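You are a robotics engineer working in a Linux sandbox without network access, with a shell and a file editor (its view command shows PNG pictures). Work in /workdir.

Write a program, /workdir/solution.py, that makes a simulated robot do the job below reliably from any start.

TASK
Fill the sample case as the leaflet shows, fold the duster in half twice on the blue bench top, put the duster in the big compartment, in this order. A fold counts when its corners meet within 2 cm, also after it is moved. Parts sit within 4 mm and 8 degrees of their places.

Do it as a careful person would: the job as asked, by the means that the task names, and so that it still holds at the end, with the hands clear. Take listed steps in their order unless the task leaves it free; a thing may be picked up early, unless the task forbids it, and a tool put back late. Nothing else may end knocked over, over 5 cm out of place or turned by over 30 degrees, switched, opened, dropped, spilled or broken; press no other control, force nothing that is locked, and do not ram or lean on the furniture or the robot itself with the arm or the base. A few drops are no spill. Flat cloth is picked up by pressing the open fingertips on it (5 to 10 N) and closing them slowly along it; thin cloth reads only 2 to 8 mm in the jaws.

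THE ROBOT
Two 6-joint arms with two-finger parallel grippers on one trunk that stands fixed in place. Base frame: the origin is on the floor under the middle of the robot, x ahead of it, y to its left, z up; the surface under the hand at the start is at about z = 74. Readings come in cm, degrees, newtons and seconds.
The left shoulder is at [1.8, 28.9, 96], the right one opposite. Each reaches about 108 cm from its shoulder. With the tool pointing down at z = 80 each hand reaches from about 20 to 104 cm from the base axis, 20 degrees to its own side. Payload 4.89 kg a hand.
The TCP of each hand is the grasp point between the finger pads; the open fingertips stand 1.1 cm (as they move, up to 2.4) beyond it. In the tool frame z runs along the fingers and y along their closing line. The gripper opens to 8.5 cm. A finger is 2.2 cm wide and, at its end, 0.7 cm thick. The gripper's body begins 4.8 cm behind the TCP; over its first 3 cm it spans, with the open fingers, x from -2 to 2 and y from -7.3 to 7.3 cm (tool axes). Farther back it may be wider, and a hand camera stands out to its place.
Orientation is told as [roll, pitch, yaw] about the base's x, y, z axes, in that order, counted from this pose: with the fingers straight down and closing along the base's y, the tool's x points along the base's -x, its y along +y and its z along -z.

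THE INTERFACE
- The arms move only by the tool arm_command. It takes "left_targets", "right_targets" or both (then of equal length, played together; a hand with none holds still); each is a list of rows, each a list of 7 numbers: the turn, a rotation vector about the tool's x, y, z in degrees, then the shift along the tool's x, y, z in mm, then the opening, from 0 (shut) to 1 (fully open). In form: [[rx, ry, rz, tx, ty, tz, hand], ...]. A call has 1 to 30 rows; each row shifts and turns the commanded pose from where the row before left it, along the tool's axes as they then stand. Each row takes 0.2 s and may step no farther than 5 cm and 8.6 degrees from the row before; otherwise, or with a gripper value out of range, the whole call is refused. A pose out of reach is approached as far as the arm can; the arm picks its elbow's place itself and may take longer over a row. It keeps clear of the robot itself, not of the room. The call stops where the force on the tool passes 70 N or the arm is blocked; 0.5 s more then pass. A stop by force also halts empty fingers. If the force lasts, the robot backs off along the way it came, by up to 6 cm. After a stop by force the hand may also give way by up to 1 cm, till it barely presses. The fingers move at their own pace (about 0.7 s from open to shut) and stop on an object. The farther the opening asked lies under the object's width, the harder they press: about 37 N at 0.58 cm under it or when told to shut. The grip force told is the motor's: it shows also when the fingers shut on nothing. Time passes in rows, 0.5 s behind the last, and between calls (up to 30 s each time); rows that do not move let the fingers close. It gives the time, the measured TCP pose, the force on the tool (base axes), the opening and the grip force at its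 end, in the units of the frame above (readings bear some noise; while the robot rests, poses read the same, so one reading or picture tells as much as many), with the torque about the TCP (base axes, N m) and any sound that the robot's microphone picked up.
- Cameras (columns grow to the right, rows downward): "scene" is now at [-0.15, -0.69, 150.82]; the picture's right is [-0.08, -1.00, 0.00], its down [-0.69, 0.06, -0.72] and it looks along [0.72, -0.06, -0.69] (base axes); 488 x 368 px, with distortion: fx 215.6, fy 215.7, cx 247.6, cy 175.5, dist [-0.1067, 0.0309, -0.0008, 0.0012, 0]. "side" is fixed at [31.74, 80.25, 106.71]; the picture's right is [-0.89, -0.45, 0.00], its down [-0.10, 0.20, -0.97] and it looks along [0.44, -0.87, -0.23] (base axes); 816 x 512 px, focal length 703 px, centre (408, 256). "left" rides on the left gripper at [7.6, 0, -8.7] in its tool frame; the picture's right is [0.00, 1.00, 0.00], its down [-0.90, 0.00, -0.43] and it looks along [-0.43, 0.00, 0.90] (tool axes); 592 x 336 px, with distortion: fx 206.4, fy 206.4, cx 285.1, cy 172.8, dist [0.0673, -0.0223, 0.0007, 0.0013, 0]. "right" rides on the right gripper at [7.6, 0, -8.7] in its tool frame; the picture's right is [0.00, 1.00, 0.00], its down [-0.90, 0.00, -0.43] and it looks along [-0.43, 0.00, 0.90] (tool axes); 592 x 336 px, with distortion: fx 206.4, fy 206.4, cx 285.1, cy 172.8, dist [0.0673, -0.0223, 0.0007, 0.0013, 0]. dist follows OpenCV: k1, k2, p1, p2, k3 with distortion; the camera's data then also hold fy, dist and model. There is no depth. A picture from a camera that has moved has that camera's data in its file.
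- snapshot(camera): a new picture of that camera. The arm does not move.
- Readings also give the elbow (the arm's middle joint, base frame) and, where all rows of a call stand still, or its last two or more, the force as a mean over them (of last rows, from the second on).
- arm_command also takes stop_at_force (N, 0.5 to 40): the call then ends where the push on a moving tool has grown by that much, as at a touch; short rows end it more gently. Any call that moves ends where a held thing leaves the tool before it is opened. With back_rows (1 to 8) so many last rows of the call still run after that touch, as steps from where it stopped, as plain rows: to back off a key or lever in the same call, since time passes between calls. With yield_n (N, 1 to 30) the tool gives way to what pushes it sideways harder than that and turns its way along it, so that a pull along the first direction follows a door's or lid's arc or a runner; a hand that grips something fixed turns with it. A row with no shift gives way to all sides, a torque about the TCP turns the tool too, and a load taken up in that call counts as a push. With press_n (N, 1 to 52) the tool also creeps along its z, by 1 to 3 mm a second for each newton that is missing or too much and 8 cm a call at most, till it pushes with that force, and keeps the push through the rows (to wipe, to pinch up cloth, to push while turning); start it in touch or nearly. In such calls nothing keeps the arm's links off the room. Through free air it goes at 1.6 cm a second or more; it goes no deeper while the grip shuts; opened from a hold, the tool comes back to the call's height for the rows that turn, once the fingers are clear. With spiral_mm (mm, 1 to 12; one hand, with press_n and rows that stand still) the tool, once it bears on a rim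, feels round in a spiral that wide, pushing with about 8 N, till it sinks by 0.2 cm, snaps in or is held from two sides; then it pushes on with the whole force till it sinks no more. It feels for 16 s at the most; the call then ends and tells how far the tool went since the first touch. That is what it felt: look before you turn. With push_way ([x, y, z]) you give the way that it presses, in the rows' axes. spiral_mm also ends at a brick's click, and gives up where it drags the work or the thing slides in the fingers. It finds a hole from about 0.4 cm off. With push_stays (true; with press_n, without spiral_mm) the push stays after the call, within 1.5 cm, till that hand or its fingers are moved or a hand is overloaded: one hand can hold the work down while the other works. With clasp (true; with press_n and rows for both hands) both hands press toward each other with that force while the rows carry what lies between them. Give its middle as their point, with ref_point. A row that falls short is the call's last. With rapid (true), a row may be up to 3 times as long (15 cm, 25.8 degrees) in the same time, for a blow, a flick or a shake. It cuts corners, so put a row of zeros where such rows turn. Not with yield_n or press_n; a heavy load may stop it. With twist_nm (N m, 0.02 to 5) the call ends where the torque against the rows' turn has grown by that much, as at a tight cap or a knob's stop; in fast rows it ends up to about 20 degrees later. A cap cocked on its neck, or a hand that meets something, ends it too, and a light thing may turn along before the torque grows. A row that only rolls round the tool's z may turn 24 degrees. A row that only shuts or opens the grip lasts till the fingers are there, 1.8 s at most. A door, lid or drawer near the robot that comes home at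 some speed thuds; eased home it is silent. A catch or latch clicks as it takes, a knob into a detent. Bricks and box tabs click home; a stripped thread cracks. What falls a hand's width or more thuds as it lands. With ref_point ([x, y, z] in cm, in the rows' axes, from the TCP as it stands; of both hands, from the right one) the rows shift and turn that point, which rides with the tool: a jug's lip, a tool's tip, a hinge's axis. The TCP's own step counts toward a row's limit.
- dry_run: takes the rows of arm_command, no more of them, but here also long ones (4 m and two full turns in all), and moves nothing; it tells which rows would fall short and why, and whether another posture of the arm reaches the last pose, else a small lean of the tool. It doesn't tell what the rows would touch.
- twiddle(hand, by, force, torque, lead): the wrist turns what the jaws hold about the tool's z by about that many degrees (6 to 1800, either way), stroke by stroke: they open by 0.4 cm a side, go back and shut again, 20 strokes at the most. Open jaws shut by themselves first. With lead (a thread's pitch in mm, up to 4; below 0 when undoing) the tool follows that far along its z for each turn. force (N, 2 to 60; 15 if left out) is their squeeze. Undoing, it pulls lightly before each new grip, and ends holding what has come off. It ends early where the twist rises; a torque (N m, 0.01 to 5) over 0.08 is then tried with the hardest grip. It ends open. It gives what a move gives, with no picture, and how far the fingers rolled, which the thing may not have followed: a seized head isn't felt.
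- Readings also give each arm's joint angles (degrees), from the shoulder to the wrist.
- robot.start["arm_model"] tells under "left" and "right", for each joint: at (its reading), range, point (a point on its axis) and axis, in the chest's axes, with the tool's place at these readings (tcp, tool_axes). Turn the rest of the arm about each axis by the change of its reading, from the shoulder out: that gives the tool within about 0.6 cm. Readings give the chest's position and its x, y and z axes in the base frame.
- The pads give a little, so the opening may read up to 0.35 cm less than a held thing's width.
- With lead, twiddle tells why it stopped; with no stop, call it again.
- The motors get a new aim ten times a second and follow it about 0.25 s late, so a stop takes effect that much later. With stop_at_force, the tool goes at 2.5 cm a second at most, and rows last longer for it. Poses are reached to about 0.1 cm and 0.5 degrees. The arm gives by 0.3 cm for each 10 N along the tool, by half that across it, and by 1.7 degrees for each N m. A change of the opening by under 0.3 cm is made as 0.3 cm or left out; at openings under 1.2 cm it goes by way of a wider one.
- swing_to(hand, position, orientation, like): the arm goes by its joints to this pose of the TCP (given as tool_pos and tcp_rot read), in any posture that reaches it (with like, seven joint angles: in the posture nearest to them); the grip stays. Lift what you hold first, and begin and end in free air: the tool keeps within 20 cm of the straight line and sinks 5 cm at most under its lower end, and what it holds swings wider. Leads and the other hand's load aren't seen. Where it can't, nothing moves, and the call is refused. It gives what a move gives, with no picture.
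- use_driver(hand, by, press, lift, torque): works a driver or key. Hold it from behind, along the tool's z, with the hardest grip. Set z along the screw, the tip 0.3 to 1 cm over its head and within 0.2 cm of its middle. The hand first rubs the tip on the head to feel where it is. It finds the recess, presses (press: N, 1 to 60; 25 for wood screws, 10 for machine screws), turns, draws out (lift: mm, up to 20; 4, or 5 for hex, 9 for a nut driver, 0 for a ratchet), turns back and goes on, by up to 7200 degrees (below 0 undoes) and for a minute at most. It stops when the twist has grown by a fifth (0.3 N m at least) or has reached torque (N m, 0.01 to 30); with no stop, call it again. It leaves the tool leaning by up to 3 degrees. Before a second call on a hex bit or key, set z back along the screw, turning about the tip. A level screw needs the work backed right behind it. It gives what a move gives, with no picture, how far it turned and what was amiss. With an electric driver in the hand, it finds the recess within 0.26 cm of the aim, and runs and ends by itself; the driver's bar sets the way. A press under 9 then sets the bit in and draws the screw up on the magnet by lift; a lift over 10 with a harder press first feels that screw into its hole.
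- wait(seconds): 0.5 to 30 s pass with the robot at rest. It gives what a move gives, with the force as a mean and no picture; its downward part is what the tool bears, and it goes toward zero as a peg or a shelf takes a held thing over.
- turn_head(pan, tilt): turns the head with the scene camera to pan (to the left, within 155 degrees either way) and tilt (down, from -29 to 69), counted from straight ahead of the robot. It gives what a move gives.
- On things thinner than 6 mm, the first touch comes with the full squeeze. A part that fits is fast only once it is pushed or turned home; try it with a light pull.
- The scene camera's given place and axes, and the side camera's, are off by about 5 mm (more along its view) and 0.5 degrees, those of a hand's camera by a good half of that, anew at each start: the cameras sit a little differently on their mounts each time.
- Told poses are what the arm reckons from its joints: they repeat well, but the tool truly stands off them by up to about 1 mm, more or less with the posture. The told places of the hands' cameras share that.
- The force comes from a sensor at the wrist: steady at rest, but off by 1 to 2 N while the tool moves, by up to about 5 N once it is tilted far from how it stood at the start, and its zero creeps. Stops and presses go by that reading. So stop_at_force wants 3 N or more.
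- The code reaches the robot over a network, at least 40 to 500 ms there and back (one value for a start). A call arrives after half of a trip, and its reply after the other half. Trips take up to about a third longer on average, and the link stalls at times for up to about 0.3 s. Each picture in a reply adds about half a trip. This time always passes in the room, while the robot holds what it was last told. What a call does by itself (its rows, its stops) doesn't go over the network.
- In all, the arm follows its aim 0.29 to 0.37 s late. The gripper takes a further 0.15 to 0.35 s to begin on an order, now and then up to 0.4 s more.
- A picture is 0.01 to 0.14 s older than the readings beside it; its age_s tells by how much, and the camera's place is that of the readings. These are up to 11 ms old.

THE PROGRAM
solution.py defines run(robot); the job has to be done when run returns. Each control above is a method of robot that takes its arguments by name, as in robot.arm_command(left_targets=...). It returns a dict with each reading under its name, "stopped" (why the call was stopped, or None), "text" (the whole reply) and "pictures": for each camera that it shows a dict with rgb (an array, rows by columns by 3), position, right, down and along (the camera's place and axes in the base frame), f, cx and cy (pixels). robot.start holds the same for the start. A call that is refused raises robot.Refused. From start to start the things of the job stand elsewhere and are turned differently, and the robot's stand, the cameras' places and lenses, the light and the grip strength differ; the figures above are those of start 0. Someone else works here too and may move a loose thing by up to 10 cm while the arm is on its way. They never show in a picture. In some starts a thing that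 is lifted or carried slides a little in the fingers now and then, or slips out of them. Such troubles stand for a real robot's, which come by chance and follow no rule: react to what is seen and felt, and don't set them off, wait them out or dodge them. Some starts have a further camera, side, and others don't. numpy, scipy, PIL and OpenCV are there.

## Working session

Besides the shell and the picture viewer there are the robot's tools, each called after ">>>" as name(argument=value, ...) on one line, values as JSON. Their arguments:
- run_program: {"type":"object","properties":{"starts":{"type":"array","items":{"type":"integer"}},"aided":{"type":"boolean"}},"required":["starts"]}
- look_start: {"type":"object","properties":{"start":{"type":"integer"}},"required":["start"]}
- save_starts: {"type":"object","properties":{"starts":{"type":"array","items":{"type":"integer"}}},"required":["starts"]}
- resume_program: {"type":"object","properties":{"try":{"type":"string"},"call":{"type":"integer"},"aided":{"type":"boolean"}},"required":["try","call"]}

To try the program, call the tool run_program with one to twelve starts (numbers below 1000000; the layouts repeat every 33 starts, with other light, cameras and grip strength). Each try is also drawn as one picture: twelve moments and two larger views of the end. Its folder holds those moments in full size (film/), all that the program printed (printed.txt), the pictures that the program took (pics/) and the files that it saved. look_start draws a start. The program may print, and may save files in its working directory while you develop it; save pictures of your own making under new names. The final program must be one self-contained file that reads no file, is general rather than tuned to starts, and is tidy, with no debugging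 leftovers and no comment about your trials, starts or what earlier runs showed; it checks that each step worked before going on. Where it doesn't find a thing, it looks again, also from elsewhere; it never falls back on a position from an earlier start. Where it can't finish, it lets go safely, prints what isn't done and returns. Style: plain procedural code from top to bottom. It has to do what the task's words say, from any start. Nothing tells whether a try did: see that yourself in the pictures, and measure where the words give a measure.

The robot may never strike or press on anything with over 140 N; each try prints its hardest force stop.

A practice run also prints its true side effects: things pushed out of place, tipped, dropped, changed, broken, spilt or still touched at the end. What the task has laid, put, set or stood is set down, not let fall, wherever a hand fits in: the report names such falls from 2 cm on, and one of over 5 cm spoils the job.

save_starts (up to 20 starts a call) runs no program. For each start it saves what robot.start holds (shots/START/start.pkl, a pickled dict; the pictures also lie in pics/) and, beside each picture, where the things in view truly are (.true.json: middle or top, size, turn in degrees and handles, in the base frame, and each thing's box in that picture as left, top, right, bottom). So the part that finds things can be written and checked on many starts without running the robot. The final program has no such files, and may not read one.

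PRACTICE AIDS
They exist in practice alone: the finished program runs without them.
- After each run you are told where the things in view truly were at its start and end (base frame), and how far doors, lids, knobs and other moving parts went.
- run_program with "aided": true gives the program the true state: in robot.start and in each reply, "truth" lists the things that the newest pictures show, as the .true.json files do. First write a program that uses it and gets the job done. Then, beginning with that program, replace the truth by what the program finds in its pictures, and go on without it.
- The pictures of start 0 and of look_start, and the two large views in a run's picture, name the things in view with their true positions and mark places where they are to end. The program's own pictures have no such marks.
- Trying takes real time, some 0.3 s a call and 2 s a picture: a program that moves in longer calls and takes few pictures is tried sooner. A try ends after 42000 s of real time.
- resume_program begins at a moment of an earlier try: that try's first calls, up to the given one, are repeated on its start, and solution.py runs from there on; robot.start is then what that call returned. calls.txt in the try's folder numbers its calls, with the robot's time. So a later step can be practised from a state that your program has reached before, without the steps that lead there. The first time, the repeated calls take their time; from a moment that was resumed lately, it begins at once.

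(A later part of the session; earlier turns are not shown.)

```bash
cd /workdir && ls runs/030_start327 runs/030_start327/pics | head -150; cat runs/030_start327/printed.txt; cat pm.py; cat tmp/judge.py
```

```text
runs/030_start327:
calls.txt
film
film.png
pics
printed.txt
solution.py

runs/030_start327/pics:
000_left.json
000_left.png
000_right.json
000_right.png
000_scene.json
000_scene.png
000_side.json
000_side.png
003_right.json
003_right.png
007_left.json
007_left.png
010_left.json
010_left.png
012_left.json
012_left.png
016_right.json
016_right.png
019_right.json
019_right.png
021_right.json
021_right.png
024_right.json
024_right.png
034_right.json
034_right.png
045_right.json
045_right.png
047_right.json
047_right.png
058_right.json
058_right.png
069_right.json
069_right.png
071_right.json
071_right.png
081_right.json
081_right.png
091_right.json
091_right.png
094_right.json
094_right.png
103_right.json
103_right.png
114_right.json
114_right.png
116_right.json
116_right.png
125_right.json
125_right.png
136_right.json
136_right.png
138_right.json
138_right.png
140_right.json
140_right.png
143_right.json
143_right.png
159_left.json
159_left.png
168_left.json
168_left.png
177_left.json
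177_left.png
181_right.json
181_right.png
190_right.json
190_right.png
199_right.json
199_right.png
203_left.json
203_left.png
212_left.json
212_left.png
221_left.json
221_left.png
225_right.json
225_right.png
234_right.json
234_right.png
237_right.json
237_right.png
245_right.json
245_right.png
255_right.json
255_right.png
257_right.json
257_right.png
266_right.json
266_right.png
276_right.json
276_right.png
278_right.json
278_right.png
281_left.json
281_left.png
283_left.json
283_left.png
285_scene.json
285_scene.png
286_scene.json
286_scene.png
288_left.json
288_left.png
297_scene.json
297_scene.png
299_scene.json
299_scene.png
301_scene.json
301_scene.png
303_scene.json
303_scene.png
305_scene.json
305_scene.png
307_scene.json
307_scene.png
308_scene.json
308_scene.png
315_scene.json
315_scene.png
317_scene.json
317_scene.png
321_scene.json
321_scene.png
328_scene.json
328_scene.png
330_scene.json
330_scene.png
337_left.json
337_left.png
339_left.json
339_left.png
346_left.json
346_left.png
352_left.json
352_left.png
361_left.json
361_left.png
362_right.json
362_right.png
371_left.json
Done.
import glob,cv2,numpy as np,sys
tiles=[]
for a in sys.argv[1:]:
    run,ns=a.split(':')
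    for n in ns.split(','):
        f=glob.glob(f'runs/{run}/pics/{int(n):03d}_*.png')[0]
        im=cv2.resize(cv2.imread(f),(592,336)); cv2.putText(im,run[-3:]+' '+f.split('/')[-1],(5,20),0,0.6,(255,255,255),2); tiles.append(im)
while len(tiles)%3: tiles.append(0*tiles[0])
cv2.imwrite('tmp/a.png',np.vstack([np.hstack(tiles[i:i+3]) for i in range(0,len(tiles),3)]))
import numpy as np, itertools
D={
324:((83.6,11.2,-84),[(92.7,23.6,96),(93.0,20.4,-84),(93.3,17.1,96),(93.8,13.8,96),(94.1,10.5,-84),(94.3,7.3,-84),(94.7,4.0,96),(95.0,.8,-84),(83.3,1.1,-84),(74.1,.2,96)],[[69.0,20.8,75.0],[69.0,20.8,75.2],[68.9,20.9,75.4],[69.0,20.7,74.8]]),
325:((80.3,9.9,-89),[(90.4,21.6,91),(90.5,18.3,-89),(90.5,15,-89),(90.6,11.7,-89),(90.6,8.4,-89),(90.7,5.1,91),(90.8,1.8,91),(90.9,-1.5,-89),(79.2,-.2,-89),(69.9,-.4,-89)],[[67.0,6.8,74.8],[67.2,6.7,75.0],[67.5,6.5,76.0],[67.2,6.5,74.7]]),
326:((78.8,3.1,-93),[(89.8,14.1,-93),(89.5,10.8,87),(89.3,7.6,87),(89.2,4.3,87),(89,1.1,87),(88.9,-2.3,-93),(88.7,-5.5,87),(88.6,-8.9,87),(77,-6.7,-93),(67.7,-6.3,-93)],[[65.1,14.9,74.9],[66.2,14.9,75.2],[65.6,15.2,74.7],[65.6,15.2,74.9]]),
327:((77,1.8,-2),[(65.8,12.4,-2),(69,12.4,178),(72.4,12.3,-2),(75.6,12.2,178),(78.9,12.1,178),(82.2,12,-1),(85.5,11.8,-2),(88.7,11.9,178),(87,.2,178),(86.7,-9.1,178)],[[65.2,-11.6,74.6],[65.0,-10.9,75.0],[66.3,-10.6,75.5],[64.5,-9.0,74.8]]),
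328:((80.7,10.7,163),[(88.7,-2.5,163),(85.7,-1.5,-17),(82.5,-.7,-17),(79.2,.3,-17),(76.1,1.2,-17),(72.9,2.1,163),(69.8,3.1,-17),(66.7,4,-17),(71.4,14.7,163),(74.2,23.5,-17)],[[81.3,23.5,74.7],[82.0,24.0,74.6],[81.8,24.1,75.8],[81.9,24.1,74.8]]),
329:((82.4,3.9,-96),[(93.9,14.3,84),(93.6,11,84),(93.2,7.7,-96),(92.8,4.4,-96),(92.5,1.2,-96),(92.2,-2.1,-96),(91.8,-5.3,-96),(91.5,-8.6,-96),(80.1,-5.9,84),(70.8,-4.9,84)],[[68.7,2.3,74.7],[68.6,2.8,74.6],[68.9,2.2,75.1],[68.8,2.2,74.9]]),
330:((81.7,.7,165),[(90.1,-12.4,-15),(87,-11.5,-14),(83.7,-10.5,-15),(80.6,-9.7,-15),(77.3,-8.9,165),(74.2,-8,-15),(71,-7.2,-15),(67.8,-6.4,165),(72.3,4.5,-15),(74.8,13.4,165)],[[78.1,0.5,75.1],[78.5,0.7,74.9],[78.3,0.5,74.7],[78.5,0.4,75.2]]),
331:((77.5,3.3,176),[(88.3,-8,176),(85,-7.7,-4),(81.7,-7.4,175),(78.4,-7.3,176),(75,-6.9,-4),(71.8,-6.7,-5),(68.6,-6.5,175),(65.3,-6.3,-5),(67.7,5.2,176),(68.4,14.4,175)],[[74.2,2.5,75.0],[74.5,2.7,75.2],[74.0,2.3,74.6],[74.1,2.4,74.8]]),
332:((87,-7.3,86),[(75.9,-18.1,87),(76.1,-14.8,87),(76.2,-11.5,87),(76.5,-8.2,87),(76.6,-4.9,86),(76.8,-1.7,87),(77,1.7,86),(77.2,5,-94),(88.7,2.7,86),(97.9,2,87)],[[85.0,-18.3,74.9],[84.9,-18.2,74.8],[85.3,-18.4,75.2],[84.8,-18.2,75.1]]),
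333:((83.1,12.6,-93),[(94,23.5,-93),(93.8,20.2,-93),(93.7,17,-93),(93.6,13.6,87),(93.3,10.4,87),(93.1,7.1,87),(92.9,3.8,-93),(92.8,.6,-93),(81.3,2.7,-93),(72,3.3,87)],[[69.1,10.3,74.8],[70.1,10.1,74.8],[70.0,10.0,74.6],[69.6,10.2,75.3]]),
334:((79.6,1.5,82),[(67.8,-8.5,-98),(68.2,-5.2,-98),(68.6,-2,82),(69,1.3,-97),(69.5,4.6,-98),(70,7.9,82),(70.3,11.1,82),(70.8,14.4,82),(82.1,11.3,-98),(91.3,10,-97)],[[76.6,-9.5,74.6],[76.4,-9.5,74.8],[76.4,-9.4,74.9],[76.9,-9.6,75.1]]),
335:((77.7,2.9,-86),[(87.2,15.1,-86),(87.3,11.9,-86),(87.6,8.6,-86),(87.8,5.3,-86),(88.1,2.1,-85),(88.4,-1.3,94),(88.6,-4.5,-86),(88.9,-7.9,-86),(77.2,-7.2,94),(67.9,-7.9,-86)],[[64.5,-1.0,75.4],[64.4,-1.4,74.6],[64.2,-1.2,75.3],[64.6,-1.1,75.3]])}
P=[(3.272*(k-3.5),10.4) for k in range(8)]+[(9.93,-1.12),(9.93,-10.35)]
for s,(c,parts,C) in D.items():
    a=np.radians(c[2]); R=np.array([[np.cos(a),np.sin(a)],[-np.sin(a),np.cos(a)]])
    e=max(np.linalg.norm(R@(np.array(p[:2])-c[:2])-q) for p,q in zip(parts,P)); t=max(abs((p[2]-c[2]+90)%180-90) for p in parts)
    print(s,'worst part %.1f mm %d deg'%(10*e,t),'corners %.2f cm'%max(np.linalg.norm(np.subtract(u,v)) for u,v in itertools.combinations(C,2)))
```

```bash
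cd /workdir && sed -n 620,1150p solution.py
```

```text
    mask = cv2.morphologyEx(mask, cv2.MORPH_OPEN, np.ones((7, 7)))
    contours = cv2.findContours(mask, cv2.RETR_EXTERNAL, cv2.CHAIN_APPROX_NONE)[0]
    return [origin + CELL * contour[:, 0, ::-1] for contour in contours
            if 7 < cv2.contourArea(contour) * CELL ** 2 < 70
            and cv2.contourArea(contour) > 0.8 * cv2.contourArea(cv2.convexHull(contour))]


def spot_fallen(picture, name):
    """The size with which the part lies and its pose, from its silhouette. Both are None if it is not to be seen."""
    ways = heading(np.arange(0, 360, 10))

    def misses(x):
        box = silhouette(picture, start + x[:3], np.array(size[1::-1]) / 2, level, level + size[2])
        return np.append((box @ ways).max(0) - (patch @ ways).max(0) - x[3], x / (10, 10, 100, 0.3))

    best = (0.25, None, None)
    for patch in stray_patches(picture, name):
        middle = patch.mean(0)
        level = level_at(middle, name)
        for size in FALLEN[name] if well_placed(picture, middle, np.full(2, 6.5)) else ():
            for start in (np.append(middle, yaw) for yaw in range(0, 180, 30)):
                x = robust_fit(misses, np.zeros(4), 1.0)
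                # Seen along its length, a part on its side looks much like one on its end, which is the rarer.
                miss = np.sqrt(np.mean(misses(x) ** 2)) + 0.08 * (size[2] > size[1])
                if miss < best[0]:
                    best = miss, size, np.insert(start + x[:3], [2, 3], [level, 0.0])
    return best[1:]


def seat(name):
    """The part's pose in its pocket."""
    return np.array([*placed(state['case'], PLACE[name]), FLOOR, state['case'][2] + 90, 0.0])


def overflow(picture, name):
    """The cm2 of the part's colour that show outside of where the part would be seen if it sat in its pocket."""
    pixel = (seat(name)[:3] - picture['position']) @ picture['along'] / picture['f']
    away = distance_from(picture, name, seat(name)) * pixel
    rim = (away > 0.12 + pixel) & (away < 1.0)
    for other in STICKS:
        if other != name:
            rim &= distance_from(picture, other, seat(other)) > 3
    return (likeness(picture, name)[rim] > 0.6).sum() * pixel ** 2


def lies_flat(picture, name):
    """Whether a picture from the side shows the part fully down in its pocket."""
    goal = seat(name)
    if name in STICKS:
        return filled(picture, name, goal) > 0.45 and overflow(picture, name) < 0.12
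    part, share = fit_part(picture, name, goal, (1, 1, 0.01, 5, 0.1))
    return share > 0.7 and (abs(within(goal[[0, 1, 3]], part[:2])) < (0.45, 0.3)).all() and abs(part[3] - goal[3]) < 3


# ---------------------------------------------------------------- surveying

def empty_pockets():
    return [name for name in PARTS if name not in state['seated']]


def refit_case(picture, stress=()):
    """Brings the case's place up to date. Returns the picture as it fits the case, or None if the case is not there."""
    case, error, share = fit_case([picture], state['case'], empty_pockets() + list(stress))
    if share < 0.5 or np.linalg.norm(case[:2] - state['case'][:2]) > 1.5:
        return None
    state['case'] = case
    return corrected(picture, error)


def survey(hand, y, x=69.0, z=112.0):
    """Looks down on the bench from high up, and notes where the case and the loose parts are."""
    park(OTHER[hand])
    travel(hand, leaning(hand, (x, y), z, 0.0, 8.0), opening=JAWS)
    picture = look(hand)
    if state['case'] is None or refit_case(picture) is None:
        case, score = spot_case(picture)
        case, _, share = fit_case([picture], case, empty_pockets())
        if score > 0.45 and share > 0.6:
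            state['case'] = case
    if state['case'] is not None:
        for name in empty_pockets():
            part = spot_part(picture, name)
            if part is not None and name not in state['fallen']:
                state['parts'][name] = part
    return picture


def sight(picture, name):
    """The part's pose as this picture shows it, or None. Notes how it lies if it is off its base."""
    size, part = None, spot_part(picture, name)
    if part is None and name in FALLEN:
        size, part = spot_fallen(picture, name)
    state['fallen'].pop(name, None)
    if size is not None:
        state['fallen'][name] = size
    return part


def hand_for(y):
    return 'left' if y > 8 else 'right'


def find_case():
    state['case'], last = None, state['case']
    for y in ([] if last is None else [last[1]]) + [-10, 20, -40, 45, 5]:
        survey(hand_for(y), y)
        if state['case'] is not None:
            return True
    state['case'] = last
    return False


def find_part(name):
    for x, dy, z in ((69, -30, 112), (69, 0, 112), (82, -25, 102), (66, -25, 100), (80, 5, 100), (69, -55, 108), (69, 30, 108)):
        if name not in state['parts']:
            y = state['case'][1] + dy
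            part = sight(survey(hand_for(y), y, x, z), name)
            if part is not None:
                state['parts'][name] = part
    return state['parts'].get(name)


def calibrate(hand):
    """Finds how the hand's camera sits on its mount, from three views of the case."""
    park(OTHER[hand])
    target = np.array([min(state['case'][0], 78), np.clip(state['case'][1] * SIDE[hand], -10, 60) * SIDE[hand], BENCH])
    pictures = []
    for yaw, distance in ((-75, 30), (0, 42), (75, 30)):
        q = viewing(hand, target, yaw + bearing(target - shoulder(hand)) / 2, distance)
        if q is not None:
            travel(hand, q, opening=JAWS)
            pictures.append(look(hand))
    if pictures:
        case, error, share = fit_case(pictures, state['case'], empty_pockets(), 0.3)
        if share > 0.7 and abs(error).max() < 1.5:
            state['case'], state['error'][hand] = case, state['error'][hand] + error


# ---------------------------------------------------------------- filling the case
# A hold is the place of a held part in the tool's axes and the tool's pitch against the part.

def hold_of(q, part):
    return axes(q).T @ (part[:3] - q[:3]), heading(q[3]) @ q[4:] - part[4]


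def holding(hold, part):
    """The tool's pose that gives a held part this pose."""
    q = pose(part, part[2], part[3], heading(part[3]) * (hold[1] + part[4]))
    q[:3] -= axes(q) @ hold[0]
    return q


def held_part(hand, hold):
    q = where(hand)
    return np.array([*(q[:3] + axes(q) @ hold[0]), q[3], heading(q[3]) @ q[4:] - hold[1]])


def workable(hand, q):
    """Whether the hand can come down to this pose without its camera coming near the leaflet."""
    camera = q[:3] + axes(q) @ CAMERA
    return camera[0] < max(q[0] + 4.5, 101) and all(reachable(hand, p, 80.2) for p in (q, shifted(q, dz=3), drawn_back(q, 9)))


def grasp_yaws(hand, part, pitch, twist=0, roll=0):
    """The yaws with which the hand can take the part, the one that leaves the wrist most room first."""
    poses = [tips_at(part, part[2], part[3] + twist + flip, 3.0, pitch, roll) for flip in (0, 180)]
    return [q[3] for q in sorted(poses, key=lambda q: abs(posture(hand, q)[4])) if workable(hand, q)]


def hover_shift(pitch):
    """How far beyond its pocket a part has to hover for the camera to see the pocket's near end."""
    return 1.6 if pitch < 15 else 0.0


def insertion(hand, name, pitch):
    """The yaw and the dip with which the hand can put the part in its pocket, or None."""
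    for dip in (DIP, -DIP):
        for yaw in grasp_yaws(hand, seat(name), pitch):
            hover = tips_at(seat(name)[:2] + heading(yaw) * hover_shift(pitch), HOVER + 0.5, yaw, 1.2, pitch)
            entry = tips_at(seat(name), FOAM + 1.0, yaw, 1.2, pitch + dip)
            if pitch + dip < 37 and reachable(hand, hover, 80.2) and reachable(hand, entry, 80.2):
                return yaw, dip
    return None


def take(hand, name, part, yaw, pitch, roll=0, rise=0.15):
    """Looks at the part from close by, feels for the surface beside it and grips it. Returns the hold, or None."""
    fallen = state['fallen'].get(name)
    (width, length, _), doubt = fallen or SIZE[name], 1.2 if fallen else 0.0
    twist = np.radians(abs(wrap(yaw - part[3], 180)))
    across_jaws = length if twist > 1 else width
    opening = min(JAWS, doubt + (length + 1.2 if twist > 1 else width / np.cos(twist) + 2.2 * np.tan(twist) + 1.6))
    park(OTHER[hand])
    travel(hand, drawn_back(tips_at(part, part[2], yaw, opening, pitch, roll), 14 if fallen else 9), opening=opening)
    seen = sight(look(hand), name)
    state['parts'].pop(name, None)
    if seen is None:
        state['vain'].append(part[:2])
        return None
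    turn = wrap(seen[3] - part[3], 180)
    if np.linalg.norm(seen[:2] - part[:2]) > 2.0 or abs(turn) > 12 or state['fallen'].get(name) != fallen:
        state['parts'][name] = seen
        return None
    q = tips_at(seen, seen[2], yaw + turn, opening, pitch, roll)
    go(hand, drawn_back(q, 3.5))
    go(hand, drawn_back(q, 0.5), stop_at_force=4)
    if where(hand)[2] < q[2] + 0.7:
        go(hand, shifted(q, dz=-1.1), step=0.25, stop_at_force=3.5)
    above = where(hand)[2] - q[2]
    if above > (0.45 if seen[2] == BENCH else 1.0):
        state['hindered'].add(name)
        go(hand, drawn_back(where(hand), 5))
        return None
    q = shifted(q, dz=above + rise + finger_length(across_jaws) - finger_length(opening))
    go(hand, q)
    jaws([hand], 0.0)
    if not -0.35 - doubt < gap(hand) - across_jaws < doubt + (0.6 if twist < 0.1 else 1.5):
        let_go(hand, opening)
        return None
    return hold_of(where(hand), np.array([*seen[:2], seen[2] + above, q[3], 0.0]))


def let_go(hand, opening):
    jaws([hand], min(opening, JAWS))
    go(hand, shifted(where(hand), dz=3))


def carry(hand, hold, part):
    """Lifts the held part just over the case's rim and brings it to this pose. Returns whether it is still held."""
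    width = gap(hand)
    now = held_part(hand, hold)
    height = CARRY if np.linalg.norm(part[:2] - now[:2]) > 3 else HOVER
    if not go(hand, shifted(where(hand), dz=max(height - now[2], 0))):
        go(hand, shifted(holding(hold, part), dz=height - part[2]), holding(hold, part), step=4.0)
    return gap(hand) > width - 0.5


def set_down(hand, hold, name, part):
    """Lays the held part on the bench in this pose, by touch."""
    if carry(hand, hold, part + [0, 0, HOVER - BENCH, 0, 0]):
        q = holding(hold, part)
        if not go(hand, shifted(q, dz=1.2), stop_at_force=4):
            go(hand, shifted(q, dz=-1.0), step=0.25, stop_at_force=3.5)
        state['parts'][name] = part
    let_go(hand, gap(hand) + 1.6)


def free_spot(near, suits, half=(5.5, 3.6)):
    """A pose for a part on a bare piece of the bench that suits the given test, or None."""
    picture = survey(hand_for(state['case'][1] - 8), state['case'][1] - 8)
    bare = np.uint8((likeness(picture, 'bench') > 0.5) & (picture['light'] > 105)) * picture['shown']
    cloth = np.uint8(likeness(picture, 'yellow') > 0.5)
    cloth = cv2.dilate(cv2.erode(cloth, np.ones((9, 9))), np.ones((35, 35)))
    footprint = np.stack(np.meshgrid(*(np.linspace(-h, h, int(h * 3)) for h in half)), -1)
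    spots = [np.array([x, state['case'][1] + dy, BENCH, yaw, 0.0])
             for x in range(66, 92, 2) for dy in range(-56, 42, 2) for yaw in range(0, 180, 30)]
    for spot in sorted(spots, key=lambda spot: np.linalg.norm(spot[:2] - near[0]) + np.linalg.norm(spot[:2] - near[1]) + spot[0]):
        points = placed(spot[[0, 1, 3]], footprint)
        if points[..., 0].min() > 61.5 and sample(bare, project(picture, raised(points, BENCH))).all():
            ways = np.linspace(near, [spot[:2]] * 2, 30)
            if not sample(cloth, project(picture, raised(ways, BENCH + 2))).any() and suits(spot):
                return spot
    return None


def rough_grasp(name, part):
    """Any way to take the part: the hand, its yaw, pitch and roll. None if there is none."""
    twists = (90, 0) if name in state['hindered'] else (0, 15, -15, 30, -30)
    options = [(twist, pitch, roll) for twist in twists for pitch in range(-35, 36, 5) for roll in (0, 8, -8, 16, -16, 24, -24)]
    for twist, pitch, roll in sorted(options, key=lambda o: twists.index(o[0]) / 2 + abs(o[1]) / 25 + abs(o[2]) / 5):
        for hand in (hand_for(part[1]), OTHER[hand_for(part[1])]):
            for yaw in grasp_yaws(hand, part, pitch, twist, roll):
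                return hand, yaw, pitch, roll
    return None


def relay(name, part, suits, half=(5.5, 3.6)):
    """Brings the part to a bare spot that suits the given test. Returns whether it got there."""
    grasp = rough_grasp(name, part)
    state['hindered'].discard(name)
    if grasp is None:
        state['parts'].pop(name, None)
        return False
    hand, yaw, pitch, roll = grasp
    twist = 90 * round(wrap(yaw - part[3], 180) / 90)
    spot = free_spot([part[:2], seat(name)[:2]], lambda spot: grasp_yaws(hand, spot, pitch, twist) and suits(spot), half)
    hold = None if spot is None else take(hand, name, part, yaw, pitch, roll)
    if hold is None:
        return False
    if roll:
        hold = np.array([0, 0, finger_length(gap(hand)) + 0.5]), pitch
    set_down(hand, hold, name, np.array([*spot[:3], grasp_yaws(hand, spot, pitch, twist)[0], 0.0]))
    if name in state['parts']:
        state['parts'][name] = spot
    return name in state['parts']


def rollers(part, pitches):
    """The hands and their yaws that can hold the part by its ends at both of these pitches."""
    return [(hand, yaw) for hand in HANDS[::-1] for yaw in grasp_yaws(hand, part, pitches[0], 90)
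            if yaw in grasp_yaws(hand, part, pitches[1], 90)]


def roll_over(hand, name, yaw, pitches, width, height):
    """Holds a part by its ends, turns it from one pitch to the other and sets it down. Returns its place, or None."""
    hold = take(hand, name, state['parts'][name], yaw, pitches[0], rise=max(height / 2 - 0.7, 0.15))
    if hold is None:
        return None
    middle = held_part(hand, hold) + [0, 0, height / 2, 0, 0]
    hold = hold_of(where(hand), middle)
    rolled = middle + [0, 0, min(width - height, 0) / 2, 0, pitches[1] - pitches[0]]
    clear = middle[2] + (np.hypot(width, height) - height) / 2 + 0.85
    go(hand, *(shifted(holding(hold, part), dz=clear - part[2]) for part in (middle, rolled)))
    go(hand, holding(hold, rolled), step=0.25, stop_at_force=3.5)
    let_go(hand, JAWS)
    return np.array([*middle[:2], BENCH, middle[3] + 90, 0.0])


def set_upright(name):
    """Rolls a stick that lies on its side back onto its base, trying both ways."""
    pitches, part = (-40, 30), find_part(name)
    if part is None or not relay(name, part, lambda spot: rollers(spot, pitches), (7.0, 4.5)):
        return
    hand, yaw = rollers(state['parts'][name], pitches)[0]
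    for way in (1, -1):
        part = roll_over(hand, name, yaw, pitches[::way], SIZE[name][2], SIZE[name][0])
        yaws = [] if part is None else grasp_yaws(hand, part, 0)
        if not yaws or take(hand, name, part, yaws[0], 0) is None:
            return
        state['parts'][name] = np.array([*where(hand)[:2], BENCH, where(hand)[3], 0.0])
        upright = gap(hand) < ON_ITS_SIDE
        let_go(hand, 3.0)
        if upright:
            return


def turn_face_up(name, part):
    """Rolls a fallen battery pack or remote on, face by face, till it lies on its base."""
    pitches = (-45, 35)
    relay(name, part, lambda spot: all(rollers(spot + [dx, 0, 0, 0, 0], pitches) for dx in (0, -2, 2)), (7.0, 5.0))
    for _ in range(7):
        ways = rollers(state['parts'][name], pitches) if name in state['fallen'] and name in state['parts'] else []
        if not ways:
            return
        (hand, yaw), (width, length, height) = ways[0], state['fallen'][name]
        part = roll_over(hand, name, yaw, pitches, width, height)
        if part is not None:
            state['parts'][name], state['fallen'][name] = part, (height, length, width)


def dipped(goal, name, dip, inset, z, aside):
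    """The part's pose with one end low at the height z, that end lying inset from its place in the pocket."""
    end = -np.sign(dip) * SIZE[name][1] / 2
    low = np.array([*placed(goal[[0, 1, 3]], (end - np.sign(end) * inset, aside)), z, goal[3], dip])
    return nudged(low, np.array([-end, 0, 0, 0, 0]))


def insert(hand, hold, name, yaw, dip):
    """Dips one end of the held part into its pocket, draws it against the pocket's end and levels it.

    Returns 'in', 'lost', or 'held' if the part has to be laid down and taken anew.
    """
    for aside in (0.0, 0.09, -0.09, 0.0):
        goal = seat(name)
        goal[3] = yaw + wrap(goal[3] - yaw, 180)
        if not carry(hand, hold, nudged(goal, np.array([hover_shift(hold[1]), 0, HOVER - FLOOR, 0, 0]))):
            return 'lost'
        picture = look(hand)
        picture['shown'] *= distance_from(picture, name, held_part(hand, hold)) > 12
        picture = refit_case(picture, [name] * 2)
        if picture is None:
            return 'held'
        part, share = fit_part(picture, name, held_part(hand, hold), (0.5, 0.3, 0.15, 0.3, 2), 9)
        if share < 0.45 or abs(part[4]) > 10:
            return 'held'
        hold = hold_of(where(hand), part)
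        goal = seat(name)
        goal[3] = yaw + wrap(goal[3] - yaw, 180)

        def aim(tilt, inset, z):
            return holding(hold, dipped(goal, name, tilt, inset, z, aside))

        go(hand, aim(dip, 0.4, FOAM + 1.4), aim(dip, 0.4, FOAM + 0.3))
        stopped = go(hand, aim(dip, 0.4, FOAM - 0.45), step=0.25, stop_at_force=3.5)
        if not stopped:
            go(hand, aim(dip, -0.03, FOAM - 0.45), aim(dip / 2, -0.06, FOAM - 0.4))
            if not go(hand, aim(dip / 4, -0.06, FOAM - 0.4), aim(dip / 100, -0.06, FOAM - 0.3), step=0.2, stop_at_force=6):
                go(hand, aim(dip / 100, -0.03, FLOOR - 0.2), step=0.2, stop_at_force=3.5)
            if held_part(hand, hold)[2] < FOAM - 0.25:
                let_go(hand, SIZE[name][0] + 1.0)
                return 'in'
    return 'held'


def sits_well(hand, name, yaw):
    """Looks at the part's pocket from the side, where a part that is not fully down stands out."""
    views = [viewing(hand, seat(name)[:3], turn, 19, aside) for turn in (yaw, yaw + 180) for aside in (13, -13)]
    for q in sorted((q for q in views if q is not None), key=lambda q: abs(wrap(q[3] - yaw)) + q[0])[:2]:
        travel(hand, q)
        picture = look(hand)
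        state['seated'].add(name)
        picture = refit_case(picture)
        state['seated'].discard(name)
        if picture is not None and lies_flat(picture, name):
            return True
    return False


def press_home(hand, name, yaw, pitch):
    """Presses lightly with the shut fingers on both ends of a part that lies in its pocket."""
    for end in (1, -1):
        xy = seat(name)[:2] + end * heading(yaw) * (SIZE[name][1] / 2 - 1.3)
        q = tips_at(xy, FLOOR + SIZE[name][2], yaw, 0.0, pitch)
        if reachable(hand, q):
            travel(hand, shifted(q, dz=6), shifted(q, dz=1.3), opening=0.0)
            go(hand, shifted(q, dz=-0.4), step=0.3, stop_at_force=7)
            go(hand, shifted(q, dz=3), opening=3.0)


def route(name, part):
    """The hand and its pitch that take the part from this pose straight to its pocket, or None."""
    for pitch in (0, 5, 10, -5, 15, -10, 20, -15, 25, -20, -25, 30):
        for hand in HANDS[::-1]:
            if grasp_yaws(hand, part, pitch) and insertion(hand, name, pitch):
                return hand, pitch
    return None


def put_in(name, part):
    """One go at bringing a part to its pocket. Returns whether it sits there."""
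    if name in state['fallen']:
        turn_face_up(name, part)
        return False
    way = route(name, part) if part[2] < BENCH + 0.3 and name not in state['hindered'] else None
    if way is None:
        relay(name, part, lambda spot: route(name, spot))
        return False
    hand, pitch = way
    rise = 0.55 - 0.004 * abs(pitch) if name in STICKS else 0.7
    hold = take(hand, name, part, grasp_yaws(hand, part, pitch)[0], pitch, rise=rise)
    if hold is None:
        return False
    origin = held_part(hand, hold)
    if name in STICKS and gap(hand) > ON_ITS_SIDE:
        let_go(hand, 3.0)
        state['parts'][name] = origin
        set_upright(name)
        return False
    yaw, dip = insertion(hand, name, pitch)
    outcome = insert(hand, hold, name, yaw, dip)
    if outcome == 'held':
        set_down(hand, hold, name, origin)
        find_case()
    if outcome != 'in':
        return False
    if sits_well(hand, name, yaw):
        return True
    press_home(hand, name, yaw, pitch)
    return sits_well(hand, name, yaw)


def check_parts():
    """Looks over the whole case, and forgets the parts that do not show in their pockets."""
    picture = refit_case(survey(hand_for(state['case'][1]), state['case'][1], z=104))
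    if picture is not None:
        state['seated'] = {name for name in state['seated']
                           if filled(picture, name, seat(name)) > (0.6 if name == 'battery pack' else 0.3)}


# ---------------------------------------------------------------- seeing the duster
# A corner is a dict: its index in the outline, its tip, how far its two edges run straight, its angle,
# the bearing into the cloth, and the depth of the deepest notch near it, which shows where cloth is tucked in.

def bench_front(picture, y, near=60.0, doubt=10.0):
    """The x of the bench top's front edge."""
    blue = np.median(plan_view(picture, picture['colours'][..., 2], (near - doubt, y - 15), (2 * doubt, 30), 0.05, BENCH), 1)
    return near - doubt + 0.05 * (4 + np.argmax(blue[8:] - blue[:-8]))


def yellow_map(picture):
    """How yellow the bench and what is seen in front of it are, as a plan view, and that view's origin."""
    origin, (red, green, blue) = np.array([40.0, picture['position'][1] - 60]), cv2.split(picture['colours'])
    yellow = plan_view(picture, np.min([red, green, 2 * green - red + 40], 0) - blue, origin, (75, 120), CELL, BENCH + 0.2)
    return cv2.GaussianBlur(yellow, (0, 0), 1), origin


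def floor_map(picture):
    """How yellow the floor looks in front of the bench, from where this picture was taken."""
    floor = cv2.dilate(np.maximum(yellow_map(picture)[0], 0), np.ones((5, 121)))
    floor[int((state['front'] - 41) / CELL):] = 0
    return floor


def cloth_outline(picture, ground=0):
    """The duster's outline as it would lie on the bench, as points STRIDE apart with the cloth on their left, or None."""
    yellow, origin = yellow_map(picture)
    contours = cv2.findContours(np.uint8(yellow - ground > 30), cv2.RETR_EXTERNAL, cv2.CHAIN_APPROX_NONE)[0]
    outlines = [origin + CELL * contour[:, 0, ::-1] for contour in contours if cv2.contourArea(contour) * CELL ** 2 > 50]
    outlines = [points for points in outlines if state['front'] - 8 < points[:, 0].mean() < 108]
    if not outlines:
        return None
    points = max(outlines, key=lambda points: cv2.contourArea(np.float32(points)))
    points = points[::int(np.sign(cv2.contourArea(np.float32(points), True)))]
    points = np.mean([np.roll(points, k, 0) for k in (-1, 0, 1)], 0)
    run = np.cumsum(np.linalg.norm(points - np.roll(points, 1, 0), axis=1))
    return np.stack([np.interp(np.arange(run[0], run[-1], STRIDE), run, points[:, k]) for k in (0, 1)], 1)


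def straight_run(points):
    """The line that these points begin with: a point on it, its direction, and how long they keep to it."""
    count = 8
    while count < len(points) and abs((points[3:count] - points[3]) @ across(unit(points[count] - points[3]))).max() < 0.45:
        count += 1
    first = points[3:min(count, 28)]
    return first.mean(0), unit(first[len(first) // 2:].mean(0) - first[:len(first) // 2].mean(0)), count * STRIDE


def cloth_corners(outline):
    ahead, behind = (np.roll(outline, k, 0) - outline for k in (-10, 10))
    angles = np.degrees(np.arctan2(ahead[:, 0] * behind[:, 1] - ahead[:, 1] * behind[:, 0], (ahead * behind).sum(1))) % 360
    corners = []
    for k in np.flatnonzero((angles < 135) & (angles <= np.min([np.roll(angles, k) for k in range(-6, 7)], 0))):
        around = np.roll(outline, -k, 0)
        (a, u, m), (b, v, n) = straight_run(around[:200]), straight_run(around[:-200:-1])
        tip = a + u * ((b - a) @ across(v)) / (u @ across(v) + 1e-9)
        tip = outline[k] + unit(tip - outline[k]) * min(np.linalg.norm(tip - outline[k]), 0.5)
        near = np.float32(np.roll(around, 30, 0)[:61])
        hull = cv2.convexHull(near)
        corners.append({'index': k, 'tip': tip, 'runs': (m, n), 'angle': (bearing(v) - bearing(u)) % 360, 'inward': bearing(u + v),
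                        'notch': max(cv2.pointPolygonTest(hull, tuple(point), True) for point in near)})
    return corners
```

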